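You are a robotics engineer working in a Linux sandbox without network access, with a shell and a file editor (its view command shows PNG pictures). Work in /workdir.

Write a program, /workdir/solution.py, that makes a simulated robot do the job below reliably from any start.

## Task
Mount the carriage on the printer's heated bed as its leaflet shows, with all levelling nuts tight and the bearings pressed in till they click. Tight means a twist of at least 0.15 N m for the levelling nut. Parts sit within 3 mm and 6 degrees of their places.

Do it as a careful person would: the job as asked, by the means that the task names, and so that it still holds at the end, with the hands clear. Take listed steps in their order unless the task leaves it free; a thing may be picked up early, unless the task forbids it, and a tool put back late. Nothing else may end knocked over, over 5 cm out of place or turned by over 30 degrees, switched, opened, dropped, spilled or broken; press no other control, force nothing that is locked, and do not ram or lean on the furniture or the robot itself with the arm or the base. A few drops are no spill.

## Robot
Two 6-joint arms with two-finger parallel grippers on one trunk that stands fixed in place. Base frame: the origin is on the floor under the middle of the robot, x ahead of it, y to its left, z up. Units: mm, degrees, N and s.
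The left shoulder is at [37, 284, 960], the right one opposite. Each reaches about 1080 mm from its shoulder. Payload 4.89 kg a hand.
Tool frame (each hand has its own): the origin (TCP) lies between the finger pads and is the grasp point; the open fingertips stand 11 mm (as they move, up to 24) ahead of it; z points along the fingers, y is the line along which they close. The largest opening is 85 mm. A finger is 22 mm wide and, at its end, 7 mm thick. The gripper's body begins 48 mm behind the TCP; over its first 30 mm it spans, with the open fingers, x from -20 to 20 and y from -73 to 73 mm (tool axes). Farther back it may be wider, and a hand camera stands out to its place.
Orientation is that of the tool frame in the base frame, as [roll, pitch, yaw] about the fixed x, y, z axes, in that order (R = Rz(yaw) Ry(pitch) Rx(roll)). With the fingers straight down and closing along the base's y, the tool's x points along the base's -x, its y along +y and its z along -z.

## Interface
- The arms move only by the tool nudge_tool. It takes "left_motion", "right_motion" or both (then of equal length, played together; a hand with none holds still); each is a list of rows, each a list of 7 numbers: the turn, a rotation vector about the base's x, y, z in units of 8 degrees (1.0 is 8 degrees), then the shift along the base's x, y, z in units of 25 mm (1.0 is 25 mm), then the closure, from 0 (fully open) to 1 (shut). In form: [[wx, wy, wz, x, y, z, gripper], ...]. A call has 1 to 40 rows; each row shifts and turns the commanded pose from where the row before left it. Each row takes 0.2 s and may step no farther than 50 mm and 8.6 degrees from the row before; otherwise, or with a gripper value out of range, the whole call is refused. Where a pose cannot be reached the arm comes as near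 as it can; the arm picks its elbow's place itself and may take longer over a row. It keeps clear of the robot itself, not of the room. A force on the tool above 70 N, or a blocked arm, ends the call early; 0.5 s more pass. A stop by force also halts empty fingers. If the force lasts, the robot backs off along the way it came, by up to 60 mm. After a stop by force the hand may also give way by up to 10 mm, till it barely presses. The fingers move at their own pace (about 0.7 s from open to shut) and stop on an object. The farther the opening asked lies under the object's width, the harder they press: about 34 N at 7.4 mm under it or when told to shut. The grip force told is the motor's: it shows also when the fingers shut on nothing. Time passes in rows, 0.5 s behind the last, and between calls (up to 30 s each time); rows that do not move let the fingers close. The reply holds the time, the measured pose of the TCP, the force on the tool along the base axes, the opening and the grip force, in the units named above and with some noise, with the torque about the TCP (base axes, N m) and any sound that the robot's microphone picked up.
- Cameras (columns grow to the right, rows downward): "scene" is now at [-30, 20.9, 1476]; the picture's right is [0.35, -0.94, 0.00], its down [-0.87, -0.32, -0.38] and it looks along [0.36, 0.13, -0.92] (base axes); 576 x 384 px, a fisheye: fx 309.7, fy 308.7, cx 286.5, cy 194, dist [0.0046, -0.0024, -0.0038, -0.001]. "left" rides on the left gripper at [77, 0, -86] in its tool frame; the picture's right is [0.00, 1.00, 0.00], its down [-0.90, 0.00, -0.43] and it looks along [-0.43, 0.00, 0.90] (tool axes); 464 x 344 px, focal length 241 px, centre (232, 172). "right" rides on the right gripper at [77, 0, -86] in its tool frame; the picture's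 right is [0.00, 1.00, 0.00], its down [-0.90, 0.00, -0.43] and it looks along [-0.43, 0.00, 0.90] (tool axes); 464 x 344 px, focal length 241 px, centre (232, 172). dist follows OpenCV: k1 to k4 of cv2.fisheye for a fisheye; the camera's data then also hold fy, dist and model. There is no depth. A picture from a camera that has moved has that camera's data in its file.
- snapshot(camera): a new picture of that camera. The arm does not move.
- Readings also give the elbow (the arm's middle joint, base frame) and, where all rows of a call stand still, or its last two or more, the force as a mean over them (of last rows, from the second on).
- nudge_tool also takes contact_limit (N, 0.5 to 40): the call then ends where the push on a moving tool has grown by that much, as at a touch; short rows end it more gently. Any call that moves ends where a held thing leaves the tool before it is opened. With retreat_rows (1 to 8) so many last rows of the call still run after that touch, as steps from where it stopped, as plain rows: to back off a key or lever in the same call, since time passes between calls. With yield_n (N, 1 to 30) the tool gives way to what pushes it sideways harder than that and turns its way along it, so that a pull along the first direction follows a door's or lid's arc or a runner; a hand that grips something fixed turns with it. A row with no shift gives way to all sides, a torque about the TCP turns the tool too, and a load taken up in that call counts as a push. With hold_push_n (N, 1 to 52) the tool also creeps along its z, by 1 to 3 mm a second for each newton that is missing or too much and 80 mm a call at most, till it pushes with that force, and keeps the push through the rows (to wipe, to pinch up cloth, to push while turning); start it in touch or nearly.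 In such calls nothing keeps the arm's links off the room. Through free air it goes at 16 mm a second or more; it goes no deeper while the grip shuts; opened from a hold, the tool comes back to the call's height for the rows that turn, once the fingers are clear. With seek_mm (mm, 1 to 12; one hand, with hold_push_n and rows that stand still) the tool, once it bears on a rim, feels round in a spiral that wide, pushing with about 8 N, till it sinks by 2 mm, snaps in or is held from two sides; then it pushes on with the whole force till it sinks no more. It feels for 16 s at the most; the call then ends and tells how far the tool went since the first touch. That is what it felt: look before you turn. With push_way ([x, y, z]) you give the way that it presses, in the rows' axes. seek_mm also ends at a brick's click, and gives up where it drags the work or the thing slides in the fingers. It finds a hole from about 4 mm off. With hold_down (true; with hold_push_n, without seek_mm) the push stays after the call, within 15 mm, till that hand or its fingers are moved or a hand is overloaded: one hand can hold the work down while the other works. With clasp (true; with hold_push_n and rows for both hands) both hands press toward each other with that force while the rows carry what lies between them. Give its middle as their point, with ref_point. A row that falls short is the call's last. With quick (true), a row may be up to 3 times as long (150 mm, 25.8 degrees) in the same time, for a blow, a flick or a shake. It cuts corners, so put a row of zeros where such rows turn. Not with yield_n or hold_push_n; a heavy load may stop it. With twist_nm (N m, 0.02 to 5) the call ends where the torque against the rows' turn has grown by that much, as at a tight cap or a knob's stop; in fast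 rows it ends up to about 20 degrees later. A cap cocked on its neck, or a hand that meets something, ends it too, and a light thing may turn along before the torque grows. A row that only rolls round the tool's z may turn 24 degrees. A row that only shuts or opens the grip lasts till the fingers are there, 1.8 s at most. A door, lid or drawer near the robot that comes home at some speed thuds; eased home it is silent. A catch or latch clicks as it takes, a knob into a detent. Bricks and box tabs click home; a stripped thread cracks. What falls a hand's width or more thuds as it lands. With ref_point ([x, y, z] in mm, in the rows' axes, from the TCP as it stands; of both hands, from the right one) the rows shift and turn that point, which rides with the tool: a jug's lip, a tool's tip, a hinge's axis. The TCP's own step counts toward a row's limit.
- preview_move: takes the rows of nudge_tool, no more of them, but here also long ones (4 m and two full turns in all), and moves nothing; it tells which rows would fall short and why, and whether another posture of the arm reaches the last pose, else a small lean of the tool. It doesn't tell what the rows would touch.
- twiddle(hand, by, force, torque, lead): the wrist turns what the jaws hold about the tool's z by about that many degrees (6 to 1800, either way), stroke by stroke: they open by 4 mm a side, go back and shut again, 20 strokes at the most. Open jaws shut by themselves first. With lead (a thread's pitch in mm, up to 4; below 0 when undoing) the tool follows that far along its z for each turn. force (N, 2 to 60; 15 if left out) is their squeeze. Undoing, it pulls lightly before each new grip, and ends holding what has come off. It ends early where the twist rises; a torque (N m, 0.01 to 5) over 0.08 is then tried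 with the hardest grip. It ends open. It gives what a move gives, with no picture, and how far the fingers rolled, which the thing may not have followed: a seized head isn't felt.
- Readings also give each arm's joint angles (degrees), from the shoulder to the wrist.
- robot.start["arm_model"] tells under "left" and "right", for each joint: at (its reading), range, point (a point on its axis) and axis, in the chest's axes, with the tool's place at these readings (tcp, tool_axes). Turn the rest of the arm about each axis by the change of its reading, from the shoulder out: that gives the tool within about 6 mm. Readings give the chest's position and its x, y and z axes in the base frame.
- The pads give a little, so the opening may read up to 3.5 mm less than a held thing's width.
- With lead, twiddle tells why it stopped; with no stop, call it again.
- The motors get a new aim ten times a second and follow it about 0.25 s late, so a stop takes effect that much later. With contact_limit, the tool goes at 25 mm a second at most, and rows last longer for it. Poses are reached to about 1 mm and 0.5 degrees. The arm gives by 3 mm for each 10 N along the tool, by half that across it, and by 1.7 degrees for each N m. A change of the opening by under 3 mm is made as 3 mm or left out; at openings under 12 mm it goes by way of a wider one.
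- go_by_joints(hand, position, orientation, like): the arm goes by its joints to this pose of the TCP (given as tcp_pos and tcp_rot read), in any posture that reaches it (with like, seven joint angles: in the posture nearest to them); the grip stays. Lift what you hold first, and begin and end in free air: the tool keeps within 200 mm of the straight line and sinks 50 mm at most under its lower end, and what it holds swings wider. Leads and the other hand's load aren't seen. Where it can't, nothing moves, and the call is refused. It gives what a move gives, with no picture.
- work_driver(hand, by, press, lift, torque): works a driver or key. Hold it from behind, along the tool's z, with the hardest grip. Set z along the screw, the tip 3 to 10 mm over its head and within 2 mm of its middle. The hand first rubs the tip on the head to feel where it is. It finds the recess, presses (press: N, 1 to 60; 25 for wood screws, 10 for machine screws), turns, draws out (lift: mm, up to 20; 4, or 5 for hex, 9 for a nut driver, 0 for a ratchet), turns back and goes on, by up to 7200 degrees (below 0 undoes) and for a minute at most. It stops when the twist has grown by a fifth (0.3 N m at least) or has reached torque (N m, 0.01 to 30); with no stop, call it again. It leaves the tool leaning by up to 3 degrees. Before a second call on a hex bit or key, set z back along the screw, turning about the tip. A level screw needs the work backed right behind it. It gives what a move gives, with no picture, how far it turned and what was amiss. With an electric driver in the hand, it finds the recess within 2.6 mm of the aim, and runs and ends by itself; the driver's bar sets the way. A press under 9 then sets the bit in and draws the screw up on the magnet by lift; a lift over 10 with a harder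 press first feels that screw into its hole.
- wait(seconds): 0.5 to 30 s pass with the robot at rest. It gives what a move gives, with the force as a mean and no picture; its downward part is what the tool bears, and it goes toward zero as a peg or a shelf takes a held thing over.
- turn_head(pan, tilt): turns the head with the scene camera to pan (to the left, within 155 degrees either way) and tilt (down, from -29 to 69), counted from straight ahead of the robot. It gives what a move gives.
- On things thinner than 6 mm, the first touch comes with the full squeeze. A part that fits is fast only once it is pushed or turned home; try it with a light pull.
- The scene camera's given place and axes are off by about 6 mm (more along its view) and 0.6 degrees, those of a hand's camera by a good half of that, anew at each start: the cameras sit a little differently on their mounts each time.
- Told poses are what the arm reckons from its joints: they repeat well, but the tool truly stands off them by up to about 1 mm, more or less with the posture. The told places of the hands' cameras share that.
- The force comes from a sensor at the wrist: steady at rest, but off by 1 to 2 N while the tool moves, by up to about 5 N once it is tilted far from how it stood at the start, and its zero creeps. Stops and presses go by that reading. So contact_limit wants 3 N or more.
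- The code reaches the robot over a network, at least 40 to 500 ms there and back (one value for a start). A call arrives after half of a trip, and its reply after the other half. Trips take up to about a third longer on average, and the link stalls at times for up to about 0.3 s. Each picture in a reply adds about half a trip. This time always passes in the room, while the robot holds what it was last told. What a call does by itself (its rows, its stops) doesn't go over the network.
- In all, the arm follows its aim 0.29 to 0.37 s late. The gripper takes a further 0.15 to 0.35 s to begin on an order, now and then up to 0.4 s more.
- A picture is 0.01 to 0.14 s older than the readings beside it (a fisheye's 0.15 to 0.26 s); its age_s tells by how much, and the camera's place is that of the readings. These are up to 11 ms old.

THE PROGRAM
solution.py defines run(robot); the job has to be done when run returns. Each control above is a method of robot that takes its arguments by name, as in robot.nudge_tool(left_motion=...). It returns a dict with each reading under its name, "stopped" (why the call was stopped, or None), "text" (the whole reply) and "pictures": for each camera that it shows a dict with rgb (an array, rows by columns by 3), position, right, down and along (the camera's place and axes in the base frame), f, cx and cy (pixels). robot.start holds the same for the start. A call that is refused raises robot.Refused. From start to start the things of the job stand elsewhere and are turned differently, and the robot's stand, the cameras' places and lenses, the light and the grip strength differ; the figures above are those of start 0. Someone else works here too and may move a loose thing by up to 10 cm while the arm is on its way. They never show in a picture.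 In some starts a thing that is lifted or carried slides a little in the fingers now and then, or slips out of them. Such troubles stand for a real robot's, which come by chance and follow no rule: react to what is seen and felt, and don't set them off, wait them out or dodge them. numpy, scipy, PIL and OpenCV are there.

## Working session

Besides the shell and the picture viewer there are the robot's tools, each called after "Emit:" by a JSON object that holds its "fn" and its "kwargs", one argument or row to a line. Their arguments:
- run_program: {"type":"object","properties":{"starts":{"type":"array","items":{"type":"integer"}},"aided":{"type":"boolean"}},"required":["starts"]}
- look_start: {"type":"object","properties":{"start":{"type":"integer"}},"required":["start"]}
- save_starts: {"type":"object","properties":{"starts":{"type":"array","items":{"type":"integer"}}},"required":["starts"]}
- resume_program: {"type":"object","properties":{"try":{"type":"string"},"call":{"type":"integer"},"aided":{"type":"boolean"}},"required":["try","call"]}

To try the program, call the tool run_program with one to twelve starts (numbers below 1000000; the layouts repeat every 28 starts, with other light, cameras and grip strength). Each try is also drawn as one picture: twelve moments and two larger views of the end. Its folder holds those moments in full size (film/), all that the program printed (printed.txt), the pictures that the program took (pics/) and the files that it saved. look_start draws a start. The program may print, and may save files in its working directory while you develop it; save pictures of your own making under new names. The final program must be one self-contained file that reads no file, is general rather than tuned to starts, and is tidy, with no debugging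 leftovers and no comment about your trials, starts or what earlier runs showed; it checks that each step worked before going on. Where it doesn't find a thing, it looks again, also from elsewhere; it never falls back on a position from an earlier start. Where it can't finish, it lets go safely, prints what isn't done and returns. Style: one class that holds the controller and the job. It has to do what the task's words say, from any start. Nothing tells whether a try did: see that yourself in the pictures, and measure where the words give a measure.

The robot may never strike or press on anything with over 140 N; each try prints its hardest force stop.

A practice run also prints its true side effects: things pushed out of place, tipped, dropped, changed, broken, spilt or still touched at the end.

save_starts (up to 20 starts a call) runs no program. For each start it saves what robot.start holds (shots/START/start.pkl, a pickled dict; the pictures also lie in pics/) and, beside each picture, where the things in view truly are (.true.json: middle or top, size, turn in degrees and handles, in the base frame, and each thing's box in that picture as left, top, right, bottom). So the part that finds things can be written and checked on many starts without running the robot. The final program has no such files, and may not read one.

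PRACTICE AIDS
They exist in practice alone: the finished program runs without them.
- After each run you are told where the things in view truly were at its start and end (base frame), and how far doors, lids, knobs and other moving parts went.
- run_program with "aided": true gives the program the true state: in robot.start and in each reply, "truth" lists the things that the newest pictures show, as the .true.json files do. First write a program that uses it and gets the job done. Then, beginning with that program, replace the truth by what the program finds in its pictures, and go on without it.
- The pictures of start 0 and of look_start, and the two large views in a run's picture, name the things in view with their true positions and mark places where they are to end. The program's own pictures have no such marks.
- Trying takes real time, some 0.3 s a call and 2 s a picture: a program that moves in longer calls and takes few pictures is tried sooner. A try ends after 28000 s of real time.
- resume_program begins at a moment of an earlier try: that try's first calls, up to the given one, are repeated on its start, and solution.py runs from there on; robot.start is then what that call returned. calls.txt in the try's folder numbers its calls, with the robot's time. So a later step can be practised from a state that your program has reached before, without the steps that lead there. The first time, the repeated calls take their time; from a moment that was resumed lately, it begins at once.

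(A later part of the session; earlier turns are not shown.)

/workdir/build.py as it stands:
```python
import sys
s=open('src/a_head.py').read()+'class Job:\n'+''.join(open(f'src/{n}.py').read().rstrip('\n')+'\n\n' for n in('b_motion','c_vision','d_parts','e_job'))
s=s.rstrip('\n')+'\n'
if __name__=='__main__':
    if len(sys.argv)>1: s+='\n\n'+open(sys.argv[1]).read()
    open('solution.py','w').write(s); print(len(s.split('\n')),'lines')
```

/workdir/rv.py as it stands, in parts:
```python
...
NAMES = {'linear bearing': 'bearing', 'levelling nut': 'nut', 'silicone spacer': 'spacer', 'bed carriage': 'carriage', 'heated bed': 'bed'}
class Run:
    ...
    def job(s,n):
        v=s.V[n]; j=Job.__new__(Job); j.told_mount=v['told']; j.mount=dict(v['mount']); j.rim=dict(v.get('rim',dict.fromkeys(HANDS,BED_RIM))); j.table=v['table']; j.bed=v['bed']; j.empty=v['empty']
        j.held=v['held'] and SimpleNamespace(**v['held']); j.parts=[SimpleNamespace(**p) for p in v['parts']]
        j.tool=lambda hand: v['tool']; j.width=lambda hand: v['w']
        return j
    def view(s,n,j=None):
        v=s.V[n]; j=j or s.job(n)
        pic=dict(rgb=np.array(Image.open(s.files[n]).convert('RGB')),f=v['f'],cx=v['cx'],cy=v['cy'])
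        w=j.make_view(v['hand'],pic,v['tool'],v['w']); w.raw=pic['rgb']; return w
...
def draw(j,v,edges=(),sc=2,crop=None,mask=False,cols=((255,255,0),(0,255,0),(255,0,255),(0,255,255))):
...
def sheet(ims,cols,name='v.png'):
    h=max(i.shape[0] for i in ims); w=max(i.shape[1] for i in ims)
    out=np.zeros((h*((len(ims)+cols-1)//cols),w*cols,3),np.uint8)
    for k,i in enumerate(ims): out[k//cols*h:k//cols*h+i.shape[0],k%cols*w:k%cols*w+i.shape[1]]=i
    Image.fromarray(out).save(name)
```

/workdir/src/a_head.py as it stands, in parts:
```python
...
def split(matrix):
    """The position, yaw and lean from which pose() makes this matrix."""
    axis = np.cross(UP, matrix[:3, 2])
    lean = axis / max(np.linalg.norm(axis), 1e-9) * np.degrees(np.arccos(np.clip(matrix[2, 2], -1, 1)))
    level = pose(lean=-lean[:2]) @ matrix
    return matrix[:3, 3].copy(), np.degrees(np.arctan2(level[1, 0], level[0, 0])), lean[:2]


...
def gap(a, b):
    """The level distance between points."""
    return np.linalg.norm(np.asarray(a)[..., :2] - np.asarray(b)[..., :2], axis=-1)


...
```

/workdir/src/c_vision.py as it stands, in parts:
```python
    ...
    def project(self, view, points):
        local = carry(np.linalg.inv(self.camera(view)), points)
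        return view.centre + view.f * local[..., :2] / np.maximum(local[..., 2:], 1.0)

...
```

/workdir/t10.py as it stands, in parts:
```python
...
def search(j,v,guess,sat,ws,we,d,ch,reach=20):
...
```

Emit:
{"fn": "run_program", "kwargs": {
  "starts": [96,97,98,99,100,101,102,103],
  "aided": true
}}

```text
start 96: the program ran to its end; ended at 1969 s after 1082 calls; force stops 0; side effects: none; picture: runs/027_start96/film.png
truly, at the start (base frame, mm): heated bed middle [798.0, 15.0, 759.0], turned -83.0 degrees; bed carriage middle [873.0, 236.0, 763.0], turned -4.0 degrees; silicone spacer middle [731.0, 220.0, 749.0], turned 52.0 degrees; silicone spacer middle [686.0, 299.0, 749.0], turned -77.0 degrees; silicone spacer middle [659.0, 190.0, 749.0], turned 115.0 degrees; silicone spacer middle [652.0, 43.0, 749.0], turned -111.0 degrees; levelling nut middle [958.0, 46.0, 747.0], turned -125.0 degrees; linear bearing middle [709.0, 176.0, 747.0], turned -70.0 degrees; levelling nut middle [645.0, -80.0, 747.0], turned 148.0 degrees; linear bearing middle [917.0, -122.0, 747.0], turned -17.0 degrees; levelling nut middle [763.0, -240.0, 747.0], turned -120.0 degrees; linear bearing middle [693.0, -177.0, 747.0], turned -56.0 degrees; levelling nut middle [701.0, -236.0, 747.0], turned 1.0 degrees; linear bearing middle [934.0, -65.0, 747.0], turned 38.0 degrees; red lead middle [680.0, -417.0, 742.0]; carriage rest middle [873.0, 236.0, 746.0], turned -4.0 degrees
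truly, at the end (base frame, mm): heated bed middle [799.0, 15.0, 759.0], turned -83.0 degrees; bed carriage middle [799.0, 14.0, 774.0], turned -83.0 degrees; silicone spacer middle [724.0, 86.0, 754.0], turned 60.0 degrees; levelling nut middle [743.0, -73.0, 774.0], turned -95.0 degrees; linear bearing middle [764.0, 38.0, 775.0], turned -82.0 degrees; levelling nut middle [874.0, -57.0, 774.0], turned -135.0 degrees; linear bearing middle [834.0, -9.0, 775.0], turned -83.0 degrees; levelling nut middle [724.0, 86.0, 774.0], turned 69.0 degrees; linear bearing middle [770.0, -16.0, 775.0], turned -83.0 degrees; levelling nut middle [855.0, 102.0, 774.0], turned -106.0 degrees; linear bearing middle [828.0, 45.0, 775.0], turned 97.0 degrees; red lead middle [680.0, -417.0, 742.0]; red plug middle [657.0, -532.0, 746.0], turned -180.0 degrees
here flip here
t186 Looking again: the fingers did not close on the spacer
t239 Looking again: dropped here
t322 Looking again: stopped in row 3 (left hand): the held thing left the tool; the commanded pose is now the measured one
t454 Looking again: there is no spacer where one was seen
t544 Looking again: there is no spacer where one was seen
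t635 Looking again: there is no spacer where one was seen
t1043 Looking again: spoiled flip
t1765 Looking again: dropped here
t1898 Looking again: stopped in row 2 (right hand): the held thing left the tool; the commanded pose is now the measured one
The carriage is mounted.
Rs Ls ! Ls <here> ! Ls Ls ! Ls Ls ! Ls ! Ls ! Rs Ls^90 Ls Lc Rn 0.22 Ln Rn^90 <flip> ! Rn~0 Rn~0 Ln 0.28 Rn^180 Rn^90 Rn 0.25 Ln~15 Ln 0.28 0.30 0.23 0.26 0.24 Rb Rb <here> ! Rb Rb Rb~10 ! Rb sim 1969 real 2880

start 97: the program ran to its end; ended at 1989 s after 1205 calls; force stops 0; side effects: none; picture: runs/027_start97/film.png
truly, at the start (base frame, mm): heated bed middle [812.0, 23.0, 759.0], turned 92.0 degrees; bed carriage middle [785.0, 275.0, 763.0], turned -176.0 degrees; silicone spacer middle [741.0, 163.0, 749.0], turned 86.0 degrees; silicone spacer middle [629.0, 236.0, 749.0], turned 85.0 degrees; silicone spacer middle [642.0, 20.0, 749.0], turned 61.0 degrees; silicone spacer middle [682.0, -198.0, 749.0], turned -9.0 degrees; levelling nut middle [674.0, -38.0, 747.0], turned 78.0 degrees; linear bearing middle [777.0, -157.0, 747.0], turned -54.0 degrees; levelling nut middle [764.0, -229.0, 747.0], turned 25.0 degrees; linear bearing middle [700.0, -268.0, 747.0], turned -168.0 degrees; levelling nut middle [637.0, 177.0, 747.0], turned -159.0 degrees; linear bearing middle [695.0, -158.0, 747.0], turned -173.0 degrees; levelling nut middle [666.0, -100.0, 747.0], turned -175.0 degrees; linear bearing middle [897.0, -290.0, 747.0], turned 96.0 degrees; red lead middle [680.0, -417.0, 742.0]; carriage rest middle [853.0, 255.0, 746.0], turned -3.0 degrees
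truly, at the end (base frame, mm): heated bed middle [813.0, 23.0, 759.0], turned 91.0 degrees; bed carriage middle [814.0, 22.0, 774.0], turned 91.0 degrees; silicone spacer middle [878.0, 104.0, 754.0], turned 32.0 degrees; silicone spacer middle [881.0, -56.0, 754.0], turned 138.0 degrees; levelling nut middle [749.0, -58.0, 774.0], turned -49.0 degrees; levelling nut middle [881.0, -56.0, 774.0], turned -90.0 degrees; linear bearing middle [845.0, 50.0, 775.0], turned -89.0 degrees; levelling nut middle [746.0, 102.0, 774.0], turned 154.0 degrees; linear bearing middle [782.0, -5.0, 775.0], turned 90.0 degrees; bearing rack middle [860.0, -205.0, 743.0], turned -90.0 degrees; printer bed leaflet middle [1145.0, 8.0, 873.0], turned -88.0 degrees; wiring chart middle [1064.0, -580.0, 873.0], turned -90.0 degrees
here flip stand
t132 Looking again: dropped here
t626 Looking again: spoiled flip
t1267 Looking again: spoiled stand
t1383 Looking again: the fingers met something beside the bearing
t1459 Looking again: the fingers met something beside the bearing
t1533 Looking again: the fingers met something beside the bearing
t1611 Looking again: the fingers met something beside the bearing
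t1736 Looking again: the fingers met something beside the bearing
t1801 Looking again: no bearing is in sight and within reach
t1864 Looking again: no bearing is in sight and within reach
t1926 Looking again: no bearing is in sight and within reach
t1989 ^^^
  File "solution.py", line 1295, in fit_next
    raise RuntimeError(f"no {kind} is in sight and within reach")
RuntimeError: no bearing is in sight and within reach

During handling of the above exception, another exception occurred:

Traceback (most recent call last):
  File "solution.py", line 1439, in run
    try: j.work()
         ~~~~~~^^
  File "solution.py", line 1350, in work
    self.step()
    ~~~~~~~~~^^
  File "solution.py", line 1434, in step
    if s.n > MOST: raise KeyError(str(e))
                   ^^^^^^^^^^^^^^^^^^^^^^
KeyError: 'no bearing is in sight and within reach'

Rs Ls <here> ! Ls Ls Rs Rs^90 Rs Lc Rn 0.25 Ln Rn^90 <flip> ! Ln 0.23 Rn Ln 0.24 Ln^180 Rn^90 Rn 0.24 0.26 0.25 0.29 0.31 Lb Rb <stand> ! Rb Rb ! Rb ! Rb ! Rb ! Rb Rb~35 ! ! ! ! ! sim 1989 real 2822

start 98: the program ran to its end; ended at 1755 s after 851 calls; force stops 0; side effects: none; picture: runs/027_start98/film.png
truly, at the start (base frame, mm): heated bed middle [711.0, 3.0, 759.0], turned -45.0 degrees; bed carriage middle [583.0, 236.0, 763.0], turned 45.0 degrees; silicone spacer middle [607.0, -71.0, 749.0], turned 105.0 degrees; silicone spacer middle [460.0, 101.0, 749.0], turned -92.0 degrees; silicone spacer middle [699.0, 186.0, 749.0], turned -77.0 degrees; levelling nut middle [803.0, -180.0, 747.0], turned -106.0 degrees; linear bearing middle [757.0, -221.0, 747.0], turned -99.0 degrees; levelling nut middle [1037.0, -40.0, 747.0], turned -105.0 degrees; linear bearing middle [795.0, 115.0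, 747.0], turned 20.0 degrees; levelling nut middle [644.0, -123.0, 747.0], turned 9.0 degrees; linear bearing middle [952.0, -56.0, 747.0], turned 9.0 degrees; levelling nut middle [871.0, -259.0, 747.0], turned -110.0 degrees; linear bearing middle [756.0, -155.0, 747.0], turned 15.0 degrees; printer bed leaflet middle [872.0, 239.0, 873.0], turned -45.0 degrees; red lead middle [917.0, -380.0, 742.0]; bearing rack middle [894.0, -103.0, 743.0], turned -45.0 degrees
truly, at the end (base frame, mm): heated bed middle [715.0, 3.0, 759.0], turned -45.0 degrees; bed carriage middle [715.0, 4.0, 774.0], turned -45.0 degrees; silicone spacer middle [612.0, 14.0, 754.0], turned 106.0 degrees; silicone spacer middle [819.0, -7.0, 754.0], turned 111.0 degrees; levelling nut middle [818.0, -7.0, 774.0], turned 68.0 degrees; linear bearing middle [673.0, 0.0, 775.0], turned -45.0 degrees; levelling nut middle [705.0, 106.0, 774.0], turned 123.0 degrees; linear bearing middle [757.0, 7.0, 775.0], turned -44.0 degrees; levelling nut middle [612.0, 14.0, 774.0], turned -61.0 degrees; linear bearing middle [719.0, 45.0, 775.0], turned -46.0 degrees; levelling nut middle [724.0, -100.0, 774.0], turned -76.0 degrees; linear bearing middle [711.0, -38.0, 775.0], turned 134.0 degrees; carriage rest middle [583.0, 236.0, 746.0], turned 45.0 degrees
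here bed here
t160 Looking again: dropped here
t352 Looking again: there is no spacer where one was seen
t730 Looking again: dropped bed
t1446 Looking again: dropped here
t1582 Looking again: there is no bearing where one was seen
The carriage is mounted.
Ls Rs <here> ! Ls Ls Rs ! Rs Rs^90 Rs Rc Rn 0.22 Rn <bed> ! Rn 0.21 Rn 0.25 Rn~35 Rn 0.23 0.25 0.23 0.24 0.30 Rb Lb <here> ! Rb Lb Lb~10 ! Rb~15 Rb sim 1755 real 2677

start 99: the program ran to its end; ended at 1320 s after 869 calls; force stops 0; side effects: none; picture: runs/027_start99/film.png
truly, at the start (base frame, mm): heated bed middle [837.0, 61.0, 759.0], turned -91.0 degrees; bed carriage middle [860.0, 277.0, 763.0], turned -3.0 degrees; silicone spacer middle [688.0, 182.0, 749.0], turned -86.0 degrees; silicone spacer middle [707.0, 243.0, 749.0], turned 99.0 degrees; silicone spacer middle [675.0, 145.0, 749.0], turned -24.0 degrees; silicone spacer middle [844.0, -88.0, 749.0], turned 165.0 degrees; levelling nut middle [759.0, -127.0, 747.0], turned -18.0 degrees; linear bearing middle [990.0, -87.0, 747.0], turned -38.0 degrees; levelling nut middle [730.0, -248.0, 747.0], turned 101.0 degrees; linear bearing middle [962.0, 42.0, 747.0], turned 89.0 degrees; levelling nut middle [736.0, -191.0, 747.0], turned 5.0 degrees; linear bearing middle [717.0, -41.0, 747.0], turned -95.0 degrees; levelling nut middle [800.0, -251.0, 747.0], turned -150.0 degrees; linear bearing middle [691.0, 54.0, 747.0], turned 92.0 degrees; red lead middle [730.0, -367.0, 742.0]; blue lead middle [820.0, -367.0, 742.0]
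truly, at the end (base frame, mm): heated bed middle [805.0, 45.0, 759.0], turned -91.0 degrees; bed carriage middle [858.0, 278.0, 763.0], turned -5.0 degrees; silicone spacer middle [873.0, 124.0, 754.0], turned -165.0 degrees; levelling nut middle [759.0, -127.0, 747.0], turned -18.0 degrees; levelling nut middle [730.0, -248.0, 747.0], turned 101.0 degrees; levelling nut middle [736.0, -191.0, 747.0], turned 5.0 degrees; levelling nut middle [800.0, -251.0, 747.0], turned -150.0 degrees; red lead middle [730.0, -367.0, 742.0]; red plug middle [707.0, -482.0, 746.0], turned -180.0 degrees; blue lead middle [820.0, -367.0, 742.0]; red plug middle [753.0, -482.0, 746.0], turned 180.0 degrees; blue plug middle [797.0, -482.0, 746.0], turned -180.0 degrees; yellow plug middle [707.0, -577.0, 746.0], turned 0.0 degrees; yellow plug middle [753.0, -577.0, 746.0], turned 0.0 degrees; green plug middle [797.0, -577.0, 746.0], turned 0.0 degrees; green plug middle [843.0, -577.0, 746.0], turned 0.0 degrees
here edge here
t195 Looking again: dropped here
t339 Looking again: the fingers did not close on the spacer
t462 Looking again: there is no spacer where one was seen
t562 Looking again: the fingers met something beside the spacer
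t647 Looking again: there is no spacer where one was seen
t748 Looking again: the fingers met something beside the spacer
t849 Looking again: the fingers met something beside the spacer
t950 Looking again: the fingers met something beside the spacer
t1052 Looking again: the fingers met something beside the spacer
t1154 Looking again: the fingers met something beside the spacer
t1237 Looking again: there is no spacer where one was seen
t1320 ^^^^^
  File "solution.py", line 948, in inspect
    raise RuntimeError(f"there is no {part.kind} where one was seen")
RuntimeError: there is no spacer where one was seen

During handling of the above exception, another exception occurred:

Traceback (most recent call last):
  File "solution.py", line 1439, in run
    try: j.work()
         ~~~~~~^^
  File "solution.py", line 1350, in work
    self.step()
    ~~~~~~~~~^^
  File "solution.py", line 1434, in step
    if s.n > MOST: raise KeyError(str(e))
                   ^^^^^^^^^^^^^^^^^^^^^^
KeyError: 'there is no spacer where one was seen'

Rb~0 PULL-32,-16 Rs Ls <here> ! Ls Rs ! Rs Rs ! Ls~15 Ls~35^90 ! Rs ! Ls~10 Ls~35^90 ! Ls~25 Ls~35^90 ! Ls~20 Ls~35^90 ! Ls~20 Ls~35^90 ! Ls~20 Ls~20^90 ! Rs ! Rs ! sim 1320 real 1809

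start 100: the program ran to its end; ended at 2056 s after 1207 calls; force stops 0; side effects: none; picture: runs/027_start100/film.png
truly, at the start (base frame, mm): heated bed middle [890.0, 66.0, 759.0], turned 8.0 degrees; bed carriage middle [912.0, 268.0, 763.0], turned 4.0 degrees; silicone spacer middle [687.0, 138.0, 749.0], turned -71.0 degrees; silicone spacer middle [684.0, 60.0, 749.0], turned 68.0 degrees; silicone spacer middle [734.0, 62.0, 749.0], turned -127.0 degrees; silicone spacer middle [697.0, 18.0, 749.0], turned 62.0 degrees; levelling nut middle [680.0, -251.0, 747.0], turned 85.0 degrees; linear bearing middle [722.0, -48.0, 747.0], turned 25.0 degrees; levelling nut middle [784.0, -101.0, 747.0], turned -132.0 degrees; linear bearing middle [751.0, -252.0, 747.0], turned 63.0 degrees; levelling nut middle [719.0, -147.0, 747.0], turned 128.0 degrees; linear bearing middle [824.0, -187.0, 747.0], turned -151.0 degrees; levelling nut middle [1003.0, -181.0, 747.0], turned 6.0 degrees; linear bearing middle [997.0, -63.0, 747.0], turned 167.0 degrees; red lead middle [730.0, -367.0, 742.0]; red plug middle [707.0, -482.0, 746.0], turned -180.0 degrees
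truly, at the end (base frame, mm): heated bed middle [775.0, 32.0, 759.0], turned 5.0 degrees; bed carriage middle [775.0, 31.0, 774.0], turned 5.0 degrees; silicone spacer middle [850.0, 105.0, 754.0], turned -48.0 degrees; silicone spacer middle [861.0, -27.0, 754.0], turned 178.0 degrees; levelling nut middle [690.0, 91.0, 774.0], turned 8.0 degrees; levelling nut middle [861.0, -27.0, 774.0], turned -24.0 degrees; levelling nut middle [849.0, 105.0, 774.0], turned -14.0 degrees; levelling nut middle [701.0, -41.0, 774.0], turned -5.0 degrees; bearing rack middle [910.0, -155.0, 743.0], turned -90.0 degrees; blue lead middle [820.0, -367.0, 742.0]; printer bed leaflet middle [1143.0, 23.0, 873.0], turned -91.0 degrees; wiring chart middle [1114.0, -530.0, 873.0], turned -90.0 degrees
here flip stand
t292 Looking again: dropped here
t749 Looking again: spoiled flip
t1405 Looking again: spoiled stand
t1572 Looking again: no bearing is in sight and within reach
t1627 Looking again: no bearing is in sight and within reach
t1690 Looking again: no bearing is in sight and within reach
t1751 Looking again: no bearing is in sight and within reach
t1809 Looking again: no bearing is in sight and within reach
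t1874 Looking again: no bearing is in sight and within reach
t1934 Looking again: no bearing is in sight and within reach
t1992 Looking again: no bearing is in sight and within reach
t2056 ^^^
  File "solution.py", line 1295, in fit_next
    raise RuntimeError(f"no {kind} is in sight and within reach")
RuntimeError: no bearing is in sight and within reach

During handling of the above exception, another exception occurred:

Traceback (most recent call last):
  File "solution.py", line 1439, in run
    try: j.work()
         ~~~~~~^^
  File "solution.py", line 1350, in work
    self.step()
    ~~~~~~~~~^^
  File "solution.py", line 1434, in step
    if s.n > MOST: raise KeyError(str(e))
                   ^^^^^^^^^^^^^^^^^^^^^^
KeyError: 'no bearing is in sight and within reach'

Ls~0 Ls~0 Rs~0 Lb~0 PULL-116,-36 Ls Rs <here> ! Rs Rs Ls Ls^90 Rs Lc Ln 0.26 Ln Rn^90 <flip> ! Rn 0.27 Rn Rn^180 Rn^90 Ln 0.26 Rn~15 Rn 0.25 0.27 0.23 0.25 0.26 Lb Rb <stand> ! Rb Rb~25 Rb ! ! ! ! ! ! ! ! ! sim 2056 real 2993

start 101: the program ran to its end; ended at 1152 s after 759 calls; force stops 0; side effects: none; picture: runs/027_start101/film.png
truly, at the start (base frame, mm): heated bed middle [805.0, 50.0, 759.0], turned -90.0 degrees; bed carriage middle [863.0, 323.0, 763.0], turned -79.0 degrees; silicone spacer middle [669.0, 178.0, 749.0], turned 51.0 degrees; silicone spacer middle [682.0, 108.0, 749.0], turned -74.0 degrees; silicone spacer middle [649.0, 360.0, 749.0], turned -59.0 degrees; silicone spacer middle [651.0, 277.0, 749.0], turned 145.0 degrees; levelling nut middle [671.0, -20.0, 747.0], turned -167.0 degrees; linear bearing middle [962.0, -23.0, 747.0], turned 62.0 degrees; levelling nut middle [648.0, -87.0, 747.0], turned -146.0 degrees; linear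 bearing middle [792.0, -93.0, 747.0], turned 29.0 degrees; levelling nut middle [762.0, -225.0, 747.0], turned -153.0 degrees; linear bearing middle [980.0, -174.0, 747.0], turned 51.0 degrees; levelling nut middle [725.0, -140.0, 747.0], turned 48.0 degrees; linear bearing middle [676.0, -237.0, 747.0], turned -49.0 degrees; red lead middle [680.0, -367.0, 742.0]; blue lead middle [770.0, -367.0, 742.0]
truly, at the end (base frame, mm): heated bed middle [806.0, 51.0, 759.0], turned -90.0 degrees; bed carriage middle [863.0, 323.0, 763.0], turned -79.0 degrees; levelling nut middle [671.0, -20.0, 747.0], turned -167.0 degrees; levelling nut middle [648.0, -87.0, 747.0], turned -146.0 degrees; levelling nut middle [762.0, -225.0, 747.0], turned -153.0 degrees; levelling nut middle [725.0, -140.0, 747.0], turned 48.0 degrees; linear bearing middle [676.0, -237.0, 747.0], turned -49.0 degrees; carriage rest middle [810.0, 279.0, 746.0], turned 9.0 degrees; printer bed leaflet middle [1106.0, 92.0, 873.0], turned -93.0 degrees; red plug middle [657.0, -482.0, 746.0], turned -180.0 degrees; red lead middle [680.0, -367.0, 742.0]; yellow plug middle [657.0, -577.0, 746.0], turned 0.0 degrees; red plug middle [703.0, -482.0, 746.0], turned 180.0 degrees
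here edge stand
t131 Looking again: dropped here
t306 Looking again: there is no spacer where one was seen
t391 Looking again: there is no spacer where one was seen
t475 Looking again: there is no spacer where one was seen
t558 Looking again: there is no spacer where one was seen
t641 Looking again: there is no spacer where one was seen
t726 Looking again: there is no spacer where one was seen
t807 Looking again: there is no spacer where one was seen
t891 Looking again: there is no spacer where one was seen
t978 Looking again: there is no spacer where one was seen
t1063 Looking again: there is no spacer where one was seen
t1152 ^^^^^
  File "solution.py", line 948, in inspect
    raise RuntimeError(f"there is no {part.kind} where one was seen")
RuntimeError: there is no spacer where one was seen

During handling of the above exception, another exception occurred:

Traceback (most recent call last):
  File "solution.py", line 1439, in run
    try: j.work()
         ~~~~~~^^
  File "solution.py", line 1350, in work
    self.step()
    ~~~~~~~~~^^
  File "solution.py", line 1434, in step
    if s.n > MOST: raise KeyError(str(e))
                   ^^^^^^^^^^^^^^^^^^^^^^
KeyError: 'there is no spacer where one was seen'

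Rs Ls <here> ! Ls Ls Ls~20 ! Ls~30 ! Ls~35 ! Ls~35 ! Rs ! Ls~35 ! Rs ! Ls ! Ls~25 ! Ls~30 ! Ls~35 ! sim 1152 real 1735

start 102: the program ran to its end; ended at 1548 s after 748 calls; force stops 0; side effects: none; picture: runs/027_start102/film.png
truly, at the start (base frame, mm): heated bed middle [873.0, -56.0, 759.0], turned -175.0 degrees; bed carriage middle [858.0, 181.0, 763.0], turned 13.0 degrees; silicone spacer middle [711.0, 164.0, 749.0], turned -157.0 degrees; silicone spacer middle [705.0, 260.0, 749.0], turned -92.0 degrees; silicone spacer middle [692.0, 48.0, 749.0], turned 30.0 degrees; silicone spacer middle [704.0, 90.0, 749.0], turned 8.0 degrees; levelling nut middle [701.0, -98.0, 747.0], turned -175.0 degrees; linear bearing middle [826.0, -326.0, 747.0], turned -73.0 degrees; levelling nut middle [742.0, -234.0, 747.0], turned -116.0 degrees; linear bearing middle [1000.0, -193.0, 747.0], turned 14.0 degrees; levelling nut middle [679.0, -236.0, 747.0], turned 168.0 degrees; linear bearing middle [721.0, -174.0, 747.0], turned 59.0 degrees; levelling nut middle [770.0, -345.0, 747.0], turned 16.0 degrees; linear bearing middle [835.0, -212.0, 747.0], turned 97.0 degrees; red lead middle [730.0, -467.0, 742.0]; blue lead middle [820.0, -467.0, 742.0]
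truly, at the end (base frame, mm): heated bed middle [800.0, -25.0, 759.0], turned -176.0 degrees; bed carriage middle [800.0, -26.0, 774.0], turned 4.0 degrees; silicone spacer middle [716.0, 35.0, 754.0], turned -169.0 degrees; silicone spacer middle [876.0, 47.0, 754.0], turned -99.0 degrees; levelling nut middle [716.0, 35.0, 774.0], turned 144.0 degrees; linear bearing middle [775.0, -60.0, 775.0], turned 3.0 degrees; levelling nut middle [884.0, -86.0, 774.0], turned 20.0 degrees; levelling nut middle [876.0, 46.0, 774.0], turned 52.0 degrees; linear bearing middle [771.0, 4.0, 775.0], turned 4.0 degrees; levelling nut middle [725.0, -96.0, 774.0], turned 157.0 degrees; linear bearing middle [825.0, 8.0, 775.0], turned 3.0 degrees
here bed here
t252 Looking again: dropped here
t717 Looking again: dropped bed
t1346 Looking again: dropped here
The carriage is mounted.
Ls~0 Ln~0 PULL-72,32 Ls Rs <here> ! Rs Ls Ls Ls^90 Rs Lc Ln 0.24 Rn <bed> ! Rn 0.23 Ln 0.27 Rn~30 Rn 0.25 0.25 0.31 0.28 0.27 Rb Rb <here> ! Rb Rb Rb~20 Rb sim 1548 real 2474

start 103: the program ran to its end; ended at 2051 s after 1126 calls; force stops 1, the hardest at 70 N; side effects: none; picture: runs/027_start103/film.png
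truly, at the start (base frame, mm): heated bed middle [767.0, -17.0, 759.0], turned -90.0 degrees; bed carriage middle [814.0, 223.0, 763.0], turned 122.0 degrees; silicone spacer middle [617.0, -96.0, 749.0], turned -149.0 degrees; silicone spacer middle [641.0, 256.0, 749.0], turned -38.0 degrees; silicone spacer middle [614.0, 316.0, 749.0], turned 108.0 degrees; silicone spacer middle [652.0, 157.0, 749.0], turned -54.0 degrees; levelling nut middle [896.0, 22.0, 747.0], turned -91.0 degrees; linear bearing middle [639.0, -143.0, 747.0], turned -93.0 degrees; levelling nut middle [634.0, 30.0, 747.0], turned 100.0 degrees; linear bearing middle [962.0, -228.0, 747.0], turned 89.0 degrees; levelling nut middle [759.0, -263.0, 747.0], turned -53.0 degrees; linear bearing middle [894.0, -81.0, 747.0], turned -123.0 degrees; levelling nut middle [679.0, -254.0, 747.0], turned -163.0 degrees; linear bearing middle [698.0, -208.0, 747.0], turned 172.0 degrees; red lead middle [680.0, -417.0, 742.0]; blue lead middle [770.0, -417.0, 742.0]
truly, at the end (base frame, mm): heated bed middle [767.0, -13.0, 759.0], turned -91.0 degrees; bed carriage middle [767.0, -13.0, 774.0], turned 89.0 degrees; levelling nut middle [834.0, 66.0, 774.0], turned 121.0 degrees; levelling nut middle [832.0, -94.0, 774.0], turned 161.0 degrees; levelling nut middle [702.0, 68.0, 774.0], turned 5.0 degrees; levelling nut middle [700.0, -92.0, 774.0], turned -115.0 degrees; bearing rack middle [860.0, -205.0, 743.0], turned -90.0 degrees; printer bed leaflet middle [1117.0, -53.0, 873.0], turned -93.0 degrees; wiring chart middle [1064.0, -580.0, 873.0], turned -90.0 degrees; blue lead middle [770.0, -416.0, 742.0]; red lead middle [680.0, -417.0, 742.0]
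here flip stand
t164 Looking again: dropped here
t533 Looking again: stopped in row 17 (right hand): the held thing left the tool; the commanded pose is now the measured one
t583 Looking again: stopped in row 8 (left hand): the held thing left the tool; the commanded pose is now the measured one
t681 Looking again: spoiled flip
t1323 Looking again: stopped in row 4 (right hand): the held thing left the tool; the commanded pose is now the measured one
t1428 Looking again: spoiled stand
t1636 Looking again: there is no bearing where one was seen
t1718 Looking again: there is no bearing where one was seen
t1804 Looking again: there is no bearing where one was seen
t1884 Looking again: there is no bearing where one was seen
t1968 Looking again: stopped in row 7 (right hand): the force on the tool passed its limit at 70 N (the readings are from after the stop); the commanded pose is now the measured one
t2050 ^^^
  File "solution.py", line 948, in inspect
    raise RuntimeError(f"there is no {part.kind} where one was seen")
RuntimeError: there is no bearing where one was seen

During handling of the above exception, another exception occurred:

Traceback (most recent call last):
  File "solution.py", line 1439, in run
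    try: j.work()
         ~~~~~~^^
  File "solution.py", line 1350, in work
    self.step()
    ~~~~~~~~~^^
  File "solution.py", line 1434, in step
    if s.n > MOST: raise KeyError(str(e))
                   ^^^^^^^^^^^^^^^^^^^^^^
KeyError: 'there is no bearing where one was seen'

Rs Ls <here> ! Ls Rs Ls Lc Rn 0.23 Rn ! Ln ! Rn Rn^90 <flip> ! Rn~0 Ln~5 Ln 0.27 Rn 0.23 Rn^180 Rn^90 Rn 0.25 0.27 0.32 0.30 0.34 Rb ! Rb Rb <stand> ! Rb Rb~15 Rb Rb~35 ! Rb~35 ! Rb~35 ! Rb~35 ! Rb~35 ! Rb~35 ! sim 2050 real 3029
```

```bash
cd /workdir; cat > lg.py <<'EOF'
import sys,re,glob
d=glob.glob(f'runs/*{sys.argv[1]}')[-1]; a,b=float(sys.argv[2]),float(sys.argv[3]); pat=sys.argv[4] if len(sys.argv)>4 else 'THINGS|TAKE|INSPECTED|TROUBLE|search'
for l in open(d+'/dev.txt'):
    if a<=float(l.split()[0])<=b and re.search(pat,l): print(re.sub(r' +',' ',l.rstrip()).replace('l[0. 0.] ','')[:230])
EOF
python3 lg.py 027_start101 230 480 'THINGS|TAKE|INSPECTED|TROUBLE|search|LOOK.*insp'; python3 lg.py 027_start99 430 570 'THINGS|TAKE|INSPECTED|TROUBLE|search|LOOK.*insp|feel'; cat > crop.py <<'EOF'
from rv import *
ims=[]
for a in sys.argv[1:]:
    name,ns,*rest=a.split(':'); R=Run(name)
    for n in map(int,ns.split(',')):
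        j=R.job(n); v=R.view(n)
        if rest:
            p=np.array(list(map(float,rest[0].split(',')))+[748]); h=int(rest[1]) if len(rest)>1 else 58
            u=np.clip(j.project(v,p).astype(int),h,(464-h,344-h)); im=draw(j,v,[p[None]],sc=348//(2*h),crop=(u[0]-h,u[1]-h,u[0]+h,u[1]+h))
        else: im=draw(j,v,sc=1)
        cv2.putText(im,'%s:%d'%(name[-3:],n),(3,14),0,.5,(255,255,0)); ims.append(im)
sheet(ims,min(len(ims),4))
EOF
```

```text
240 search spacer 0 [871.3 131. 753.8] y89.9 0.83
240 TAKE Ls [669. 177.2 748.8] y0.0 cost 1
249 LOOK 39 inspect<take<fit_next
253 LOOK 40 inspect<take<fit_next
253 search spacer 0 [668.6 177.5 748.8] y0.0 0.96
253 search spacer 90 [669.3 176.8 747.3] y18.0 0.62
253 INSPECTED spacer [668.7 177.4 748.8] y0.0 TRUE d[-0.3 -0.6] z[740.0, 758.0] y51.0 t0 TILT 0
296 search spacer 0 [738.7 130.2 753.8] y90.2 0.87
296 TAKE Ls~20 [759.3 392.2 748.8] y0.0 cost 102
303 LOOK 43 inspect<take<move_aside
306 LOOK 44 inspect<take<move_aside
306 search spacer 0 [745.6 405.1 748.8] y0.0 0.20
306 search spacer 90 [769.4 412.1 747.3] y78.0 0.27
306 TROUBLE there is no spacer where one was seen
323 THINGS bed [806. 50.8 744.8] y90.3 c[864 323] s[915 397]?40 n[ 763 -225] n[ 725 -139] n[648 -87] n[672 -21] b[ 678 -238] b[794 -92] b[964 -20] b[ 984 -172]
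370 THINGS bed [806. 50.8 744.8] y90.3 c[864 323] s[843 407]?40 s[850 389]?40 s[758 392]?40 s[915 397]?40 n[ 725 -139] n[ 762 -225] n[648 -87] n[671 -20] b[ 678 -238] b[794 -92] b[966 -20] b[ 982 -172]
370 TAKE Ls~30 [842.8 406.7 764.1] y0.0 cost 63
388 LOOK 62 inspect<take<move_aside
391 LOOK 63 inspect<take<move_aside
391 search spacer 0 [852.2 390.2 748.8] y0.0 0.13
391 search spacer 90 [862.7 387.4 747.3] y102.0 0.25
391 search spacer 0 [851.5 421.7 764.1] y0.0 0.16
391 search spacer 90 [848.7 417.5 762.6] y102.0 0.22
391 TROUBLE there is no spacer where one was seen
410 THINGS bed [805.9 51.2 744.8] y90.2 c[864 323] s[914 397]?40 n[ 763 -225] n[ 725 -140] n[648 -87] n[671 -21] b[ 676 -236] b[794 -92] b[964 -22] b[ 984 -172]
455 THINGS bed [805.9 51.2 744.8] y90.2 c[864 323] s[850 389]?40 s[758 392]?40 s[914 397]?40 n[ 725 -140] n[ 762 -225] n[648 -87] n[672 -20] b[ 678 -238] b[794 -92] b[964 -20] b[ 982 -172]
455 TAKE Ls~35 [758.1 392.5 748.8] y0.0 cost 114
472 LOOK 81 inspect<take<move_aside
475 LOOK 82 inspect<take<move_aside
475 search spacer 0 [778. 411.7 748.8] y0.0 0.21
475 search spacer 90 [777.3 411. 747.3] y96.0 0.25
475 TROUBLE there is no spacer where one was seen
432 . feel<take<fit_next r 9 {'contact_limit': 5} [805.9, -150.1, 768.3] [-179.7, -0.2, 134.8] w 30.4 F [-0.2, -0.4, 0.6] T [0.06, -0.03, 0.01]
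449 . feel<put_on<fit_next r 20 {'contact_limit': 4.0} [740.1, 125.4, 773.0] [179.6, 0.0, 134.7] w 15.2 F [0.3, -0.6, 3.3] T [0.07, 0.06, -0.02]
453 search spacer 0 [740.4 125.3 753.4] y89.3 0.87
453 TAKE Rs [ 748.4 -296.4 748.4] y0.0 cost 29
459 LOOK 66 inspect<take<fit_next
462 LOOK 67 inspect<take<fit_next
462 search spacer 0 [ 731.2 -291.2 748.4] y0.0 0.22
462 search spacer 90 [ 729.8 -291.2 746.9] y84.0 0.29
462 TROUBLE there is no spacer where one was seen
481 THINGS bed [805.4 45.1 744.4] y89.1 s[750 269]?40 n[ 731 -249] n[ 760 -128] n[ 801 -252] n[ 737 -192] b[692 52] b[ 696 -106] b[964 42] b[994 -88]
525 THINGS bed [805.4 45.1 744.4] y89.1 c[860 276] s[749 269]?40 s[789 394]?40 n[ 736 -192] n[ 760 -127] n[ 731 -249] n[ 801 -252] b[692 52] b[ 696 -106] b[962 40] b[992 -88]
525 TAKE Ls~15 [749.1 269.5 748.4] y0.0 cost 47
542 LOOK 85 inspect<take<move_aside
546 LOOK 86 inspect<take<move_aside
546 search spacer 0 [748. 270.5 748.4] y0.0 0.57
546 search spacer 90 [748.7 269.8 746.9] y48.0 0.78
546 INSPECTED spacer [748.5 269.6 746.9] y36.9 TRUE d[-0.5 0.6] z[737.0, 758.0] y36.0 t90 TILT 90
546 TAKE Ls~35^90 [748.5 269.6 746.9] y36.9 cost 87
554 LOOK 87 inspect<take<move_aside
557 LOOK 88 inspect<take<move_aside
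557 search spacer 0 [747.4 269.9 748.4] y36.9 0.48
557 search spacer 90 [748.1 269.9 746.9] y36.9 0.98
557 INSPECTED spacer [748.4 270. 746.9] y35.7 TRUE d[-0.6 1. ] z[737.0, 758.0] y36.0 t90 TILT 90
562 . feel<take<move_aside l 9 {'contact_limit': 5} [756.8, 258.2, 781.3] [180.0, -35.0, 125.5] w 30.0 F [2.8, -0.6, 1.6] T [0.04, 0.29, 0.17] stopped in row 6 (left hand): the force on the tool changed by as much as was asked; th
562 TROUBLE the fingers met something beside the spacer
```

```bash
cd /workdir && cat > tr.py <<'EOF'
from rv import *
R=Run(sys.argv[1]); kind=sys.argv[2]; t0=float(sys.argv[3]); seen=[]
for n,V in enumerate(R.V):
    if V['time']<t0: continue
    for t in V['truth']:
        if NAMES.get(t['name'])==kind and all(gap(t['centre'],s)>4 for s in seen):
            seen.append(t['centre']); print(n,'%.0f'%V['time'],t['centre'],'y',t['yaw'],'tilt',t['tilt'],V['tag'][:12])
EOF
python3 tr.py 027_start101 spacer 125; python3 lg.py 027_start101 120 200 'THINGS|TAKE|LOOK.*survey'| cut -c1-150; python3 tr.py 027_start99 spacer 190;  python3 crop.py 027_start99:85,86,87,88:749,270
```

```text
18 138 [669.0, 178.0, 749.0] y 51.0 tilt 0 survey
18 138 [870.0, -29.0, 754.0] y 19.0 tilt 0 survey
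20 142 [651.0, 277.0, 749.0] y 145.0 tilt 0 survey
37 228 [871.0, 131.0, 820.0] y 16.0 tilt 0 aim<put_on<f
41 266 [739.0, 131.0, 821.0] y 29.0 tilt 1 aim<put_on<f
138 LOOK 18 survey
139 LOOK 19 survey
142 LOOK 20 survey
143 LOOK 21 survey
146 LOOK 22 survey
147 LOOK 23 survey
147 THINGS bed [804.8 51. 744.8] y89.9 c[864 323] s[652 277] s[669 178] s[914 398]?40 s[914 444]?40 n[ 763 -225] n[ 725 -139] n[648 -87] n[672 -20] b[
157 LOOK 24 close_views<survey
160 LOOK 25 close_views<survey
163 LOOK 26 close_views<survey
166 LOOK 27 close_views<survey
168 LOOK 28 close_views<survey
172 LOOK 29 close_views<survey
175 LOOK 30 close_views<survey
184 LOOK 31 close_views<survey
186 LOOK 32 close_views<survey
189 LOOK 33 close_views<survey
191 LOOK 34 close_views<survey
191 THINGS bed [804.8 51. 744.8] y89.9 c[864 323] s[651 277] s[669 177] s[850 389]?40 s[759 392]?40 s[914 398]?40 s[914 444]?40 n[ 725 -140] n[ 762 -2
191 TAKE Ls [651. 276.9 748.8] y0.0 cost 0
22 202 [688.0, 182.0, 749.0] y -86.0 tilt 0 survey
22 202 [749.0, 269.0, 747.0] y 36.0 tilt 90 survey
22 202 [870.0, -37.0, 754.0] y 17.0 tilt 0 survey
22 202 [844.0, -88.0, 749.0] y 165.0 tilt 0 survey
41 294 [872.0, 124.0, 820.0] y -166.0 tilt 1 aim<put_on<f
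45 350 [806.0, -150.0, 749.0] y 172.0 tilt 0 survey
64 440 [740.0, 126.0, 821.0] y 161.0 tilt 0 aim<put_on<f
```

View /workdir/v.png

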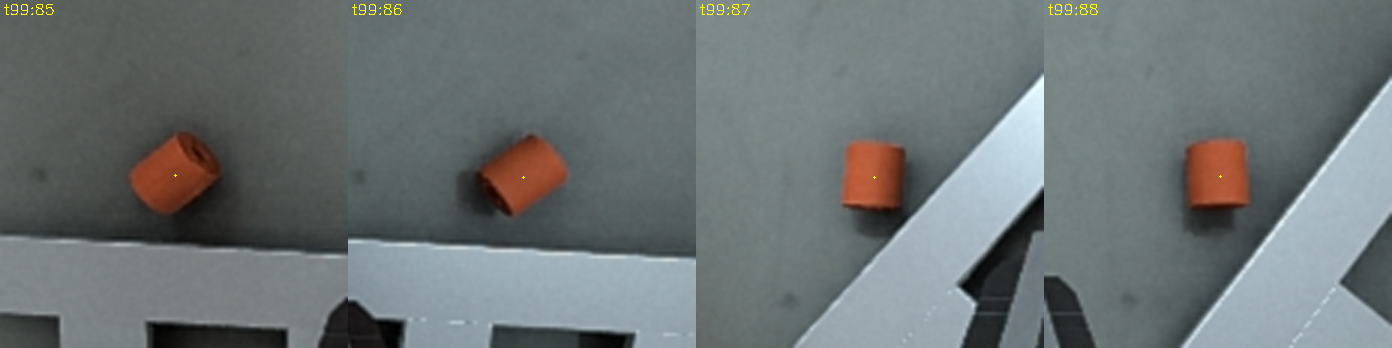

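```bash
cd /workdir && python3 lg.py 027_start101 115 133 'release|move<|TROUBLE|INSPECTED' | cut -c1-160; python3 crop.py 027_start101:18,20,22,28
```

```text
118 INSPECTED spacer [649.7 359.5 748.8] y0.0 TRUE d[ 0.7 -0.5] z[740.0, 758.0] y-59.0 t0 TILT 0
127 . move<rise<put_on l 4 [648.9, 359.7, 839.0] [-179.8, -0.1, -104.9] w 14.4 F [0.6, -0.2, -0.5] T [0.02, 0.09, 0.0]
129 . move<put_on<fit_next l 6 [649.3, 358.8, 839.8] [-179.9, -44.9, -105.1] w 14.4 F [1.1, -1.3, 0.0] T [0.09, 0.1, -0.14]
131 . set_fingers<release<put_on l 2 [649.3, 359.0, 839.5] [-179.9, -45.0, -105.0] w 28.3 F [0.9, -1.4, 0.1] T [0.1, 0.07, -0.12] ['heard: thud']
131 TROUBLE dropped here
```

View /workdir/v.png

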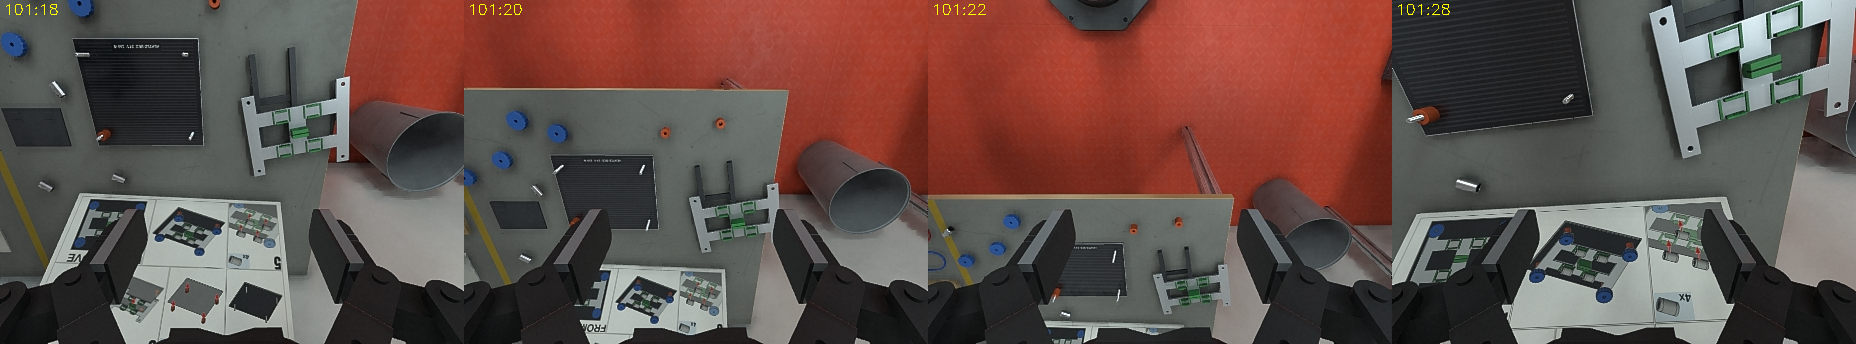

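```bash
cd /workdir && python3 tr.py 027_start97 bearing 1265 | head; python3 lg.py 027_start97 1265 1390 'THINGS|TAKE|INSPECTED|TROUBLE|search|LOOK.*insp|feel<take' | cut -c1-200 | tail -14; python3 tr.py 027_start100 bearing 1400 | head -5; python3 tr.py 027_start103 bearing 1425 | head -6; python3 lg.py 027_start103 1425 1640 'THINGS|TAKE|TROUBLE' | cut -c1-200;  python3 lg.py 027_start103 1950 1969 '.' | cut -c1-200
```

```text
93 1274 [777.0, -157.0, 747.0] y -54.0 tilt 0 survey
93 1274 [702.0, -266.0, 752.0] y -42.0 tilt 90 survey
93 1274 [845.0, 50.0, 775.0] y -89.0 tilt 3 survey
93 1274 [897.0, -290.0, 747.0] y 96.0 tilt 0 survey
112 1355 [781.0, 48.0, 818.0] y -89.0 tilt 0 aim<put_on<f
191 1700 [782.0, -6.0, 819.0] y 90.0 tilt 2 aim<put_on<f
1338 LOOK 110 inspect<take<fit_next
1341 LOOK 111 inspect<take<fit_next
1341 search bearing 90 [ 778.3 -156.3 747. ] y-144.0 0.71
1341 search bearing 180 [ 779. -154.2 751.5] y48.0 0.42
1341 INSPECTED bearing [ 777.8 -156.7 747. ] y-147.0 TRUE d[0.8 0.3] z[740.0, 755.0] y-54.0 t0 TILT 90
1348 . feel<take<fit_next r 9 {'contact_limit': 5} [777.3, -156.9, 768.7] [179.9, -0.3, -147.0] w 38.4 F [0.4, 0.3, 0.6] T [-0.06, 0.07, 0.02]
1370 TAKE Rb [ 896. -292. 747.] y12.0 cost 15
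1375 LOOK 113 inspect<take<fit_next
1378 LOOK 114 inspect<take<fit_next
1378 search bearing 90 [ 896.3 -289.6 747. ] y-174.0 0.81
1378 search bearing 180 [ 899.8 -288.9 751.5] y12.0 0.45
1378 INSPECTED bearing [ 896.5 -289.3 747. ] y-173.6 TRUE d[-0.5 0.7] z[740.0, 755.0] y96.0 t0 TILT 90
1383 . feel<take<fit_next r 9 {'contact_limit': 5} [896.7, -288.7, 789.3] [179.9, 0.0, -173.4] w 38.0 F [0.1, 0.7, 0.1] T [-0.11, 0.02, 0.0] stopped in row 5 (right hand): the force on the tool change
1383 TROUBLE the fingers met something beside the bearing
93 1411 [799.0, 65.0, 775.0] y 5.0 tilt 1 survey
93 1411 [750.0, -252.0, 752.0] y 167.0 tilt 90 survey
93 1411 [824.0, -187.0, 747.0] y -151.0 tilt 0 survey
93 1411 [997.0, -63.0, 747.0] y 167.0 tilt 0 survey
111 1493 [744.0, 60.0, 818.0] y -175.0 tilt 1 aim<put_on<f
103 1436 [735.0, 15.0, 775.0] y -91.0 tilt 2 survey
103 1436 [962.0, -228.0, 747.0] y 89.0 tilt 0 survey
103 1436 [894.0, -81.0, 747.0] y -123.0 tilt 0 survey
103 1436 [701.0, -208.0, 752.0] y 74.0 tilt 90 survey
124 1536 [733.0, -37.0, 818.0] y -92.0 tilt 2 aim<put_on<f
127 1596 [773.0, -226.0, 747.0] y 90.0 tilt 0 inspect<take
1428 TROUBLE spoiled stand
1448 THINGS bed [764.9 -11.3 744.3] y88.1 b[896 -78] b[ 964 -228]
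1502 THINGS bed [764.9 -11.3 744.3] y88.1 b[894 -80] b[ 964 -228] b[1068 -168]?80
1502 TAKE Rb [894. -80. 746.8] y0.0 cost 0
1555 TAKE Rb~15 [ 964. -228. 746.8] y12.0 cost 20
1592 TAKE Rb [ 774.5 -226.3 746.9] y-179.9 cost 0
1627 TAKE Rb~35 [1068. -168. 746.8] y108.0 cost 741
1636 TROUBLE there is no bearing where one was seen
1950 LOOK 203 close_views<survey
1952 . cross<travel<close_views r 4 [830.1, -160.2, 929.2] [179.9, 0.0, -170.6] w 85.2 F [0.0, -0.7, -0.1] T [0.11, 0.02, 0.02]
1954 LOOK 204 close_views<survey
1956 . cross<travel<close_views r 3 [915.7, -180.3, 929.0] [-180.0, 0.1, -173.1] w 85.2 F [0.0, -0.7, 0.3] T [0.09, 0.03, 0.02]
1958 LOOK 205 close_views<survey
1958 THINGS bed [765.7 -11. 744.3] y88.2 b[1068 -168]?79
1958 TAKE Rb~35 [1068. -168. 746.8] y108.0 cost 730
1964 . cross<travel<inspect r 6 [993.5, -97.3, 840.1] [-179.9, 34.6, -161.9] w 29.1 F [-0.2, -0.4, -1.0] T [0.05, -0.09, 0.03]
1965 LOOK 206 inspect<take<move_aside
1968 . cross<travel<inspect r 7 [1050.3, -267.8, 857.5] [179.7, 35.3, -161.9] w 29.1 F [-0.9, -0.4, -1.1] T [0.06, -0.17, 0.03] stopped in row 7 (right hand): the force on the tool passed its limit at
1968 TROUBLE stopped in row 7 (right hand): the force on the tool passed its limit at 70 N (the readings are from after the stop); the commanded pose is now the measured one
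```

```bash
cd /workdir && python3 - <<'EOF'
from rv import *
ims=[]
for name,p,t0 in (('027_start97',(702,-266,752),1267),('027_start100',(750,-252,752),1405),('027_start103',(701,-208,752),1428)):
    R=Run(name); c=[]
    for n,V in enumerate(R.V):
        if t0<V['time']<t0+85 and V['tag'].startswith(('survey','close')):
            j=R.job(n); v=SimpleNamespace(hand=V['hand'],tool=V['tool'],f=V['f'],centre=np.array([V['cx'],V['cy']])); u=j.project(v,np.array(p,float))
            if 30<u[0]<434 and 25<u[1]<319: c.append((n,u))
    for n,u in c[:3]+c[-3:]:
        j=R.job(n); u=u.astype(int); im=draw(j,R.view(n),sc=4,crop=(u[0]-25,u[1]-25,u[0]+25,u[1]+25)); cv2.putText(im,str(n),(3,14),0,.5,(255,255,0)); ims.append(im)
R=Run('027_start97'); sheet(ims,6,'v1.png')
R3=Run('027_start103')
sheet([draw(R.job(n),R.view(n),sc=1) for n in (113,114)]+[draw(R3.job(206),R3.view(206),sc=1)],3,'v2.png')
sheet([np.array(Image.open(f)) for f in('v1.png','v2.png')],1)
a,b=[np.array(Image.open(f)) for f in('v1.png','v2.png')]; o=np.zeros((a.shape[0]+b.shape[0],max(a.shape[1],b.shape[1]),3),np.uint8); o[:a.shape[0],:a.shape[1]]=a; o[a.shape[0]:,:b.shape[1]]=b; Image.fromarray(o).save('v.png')
EOF
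```

```text
(no output)
```

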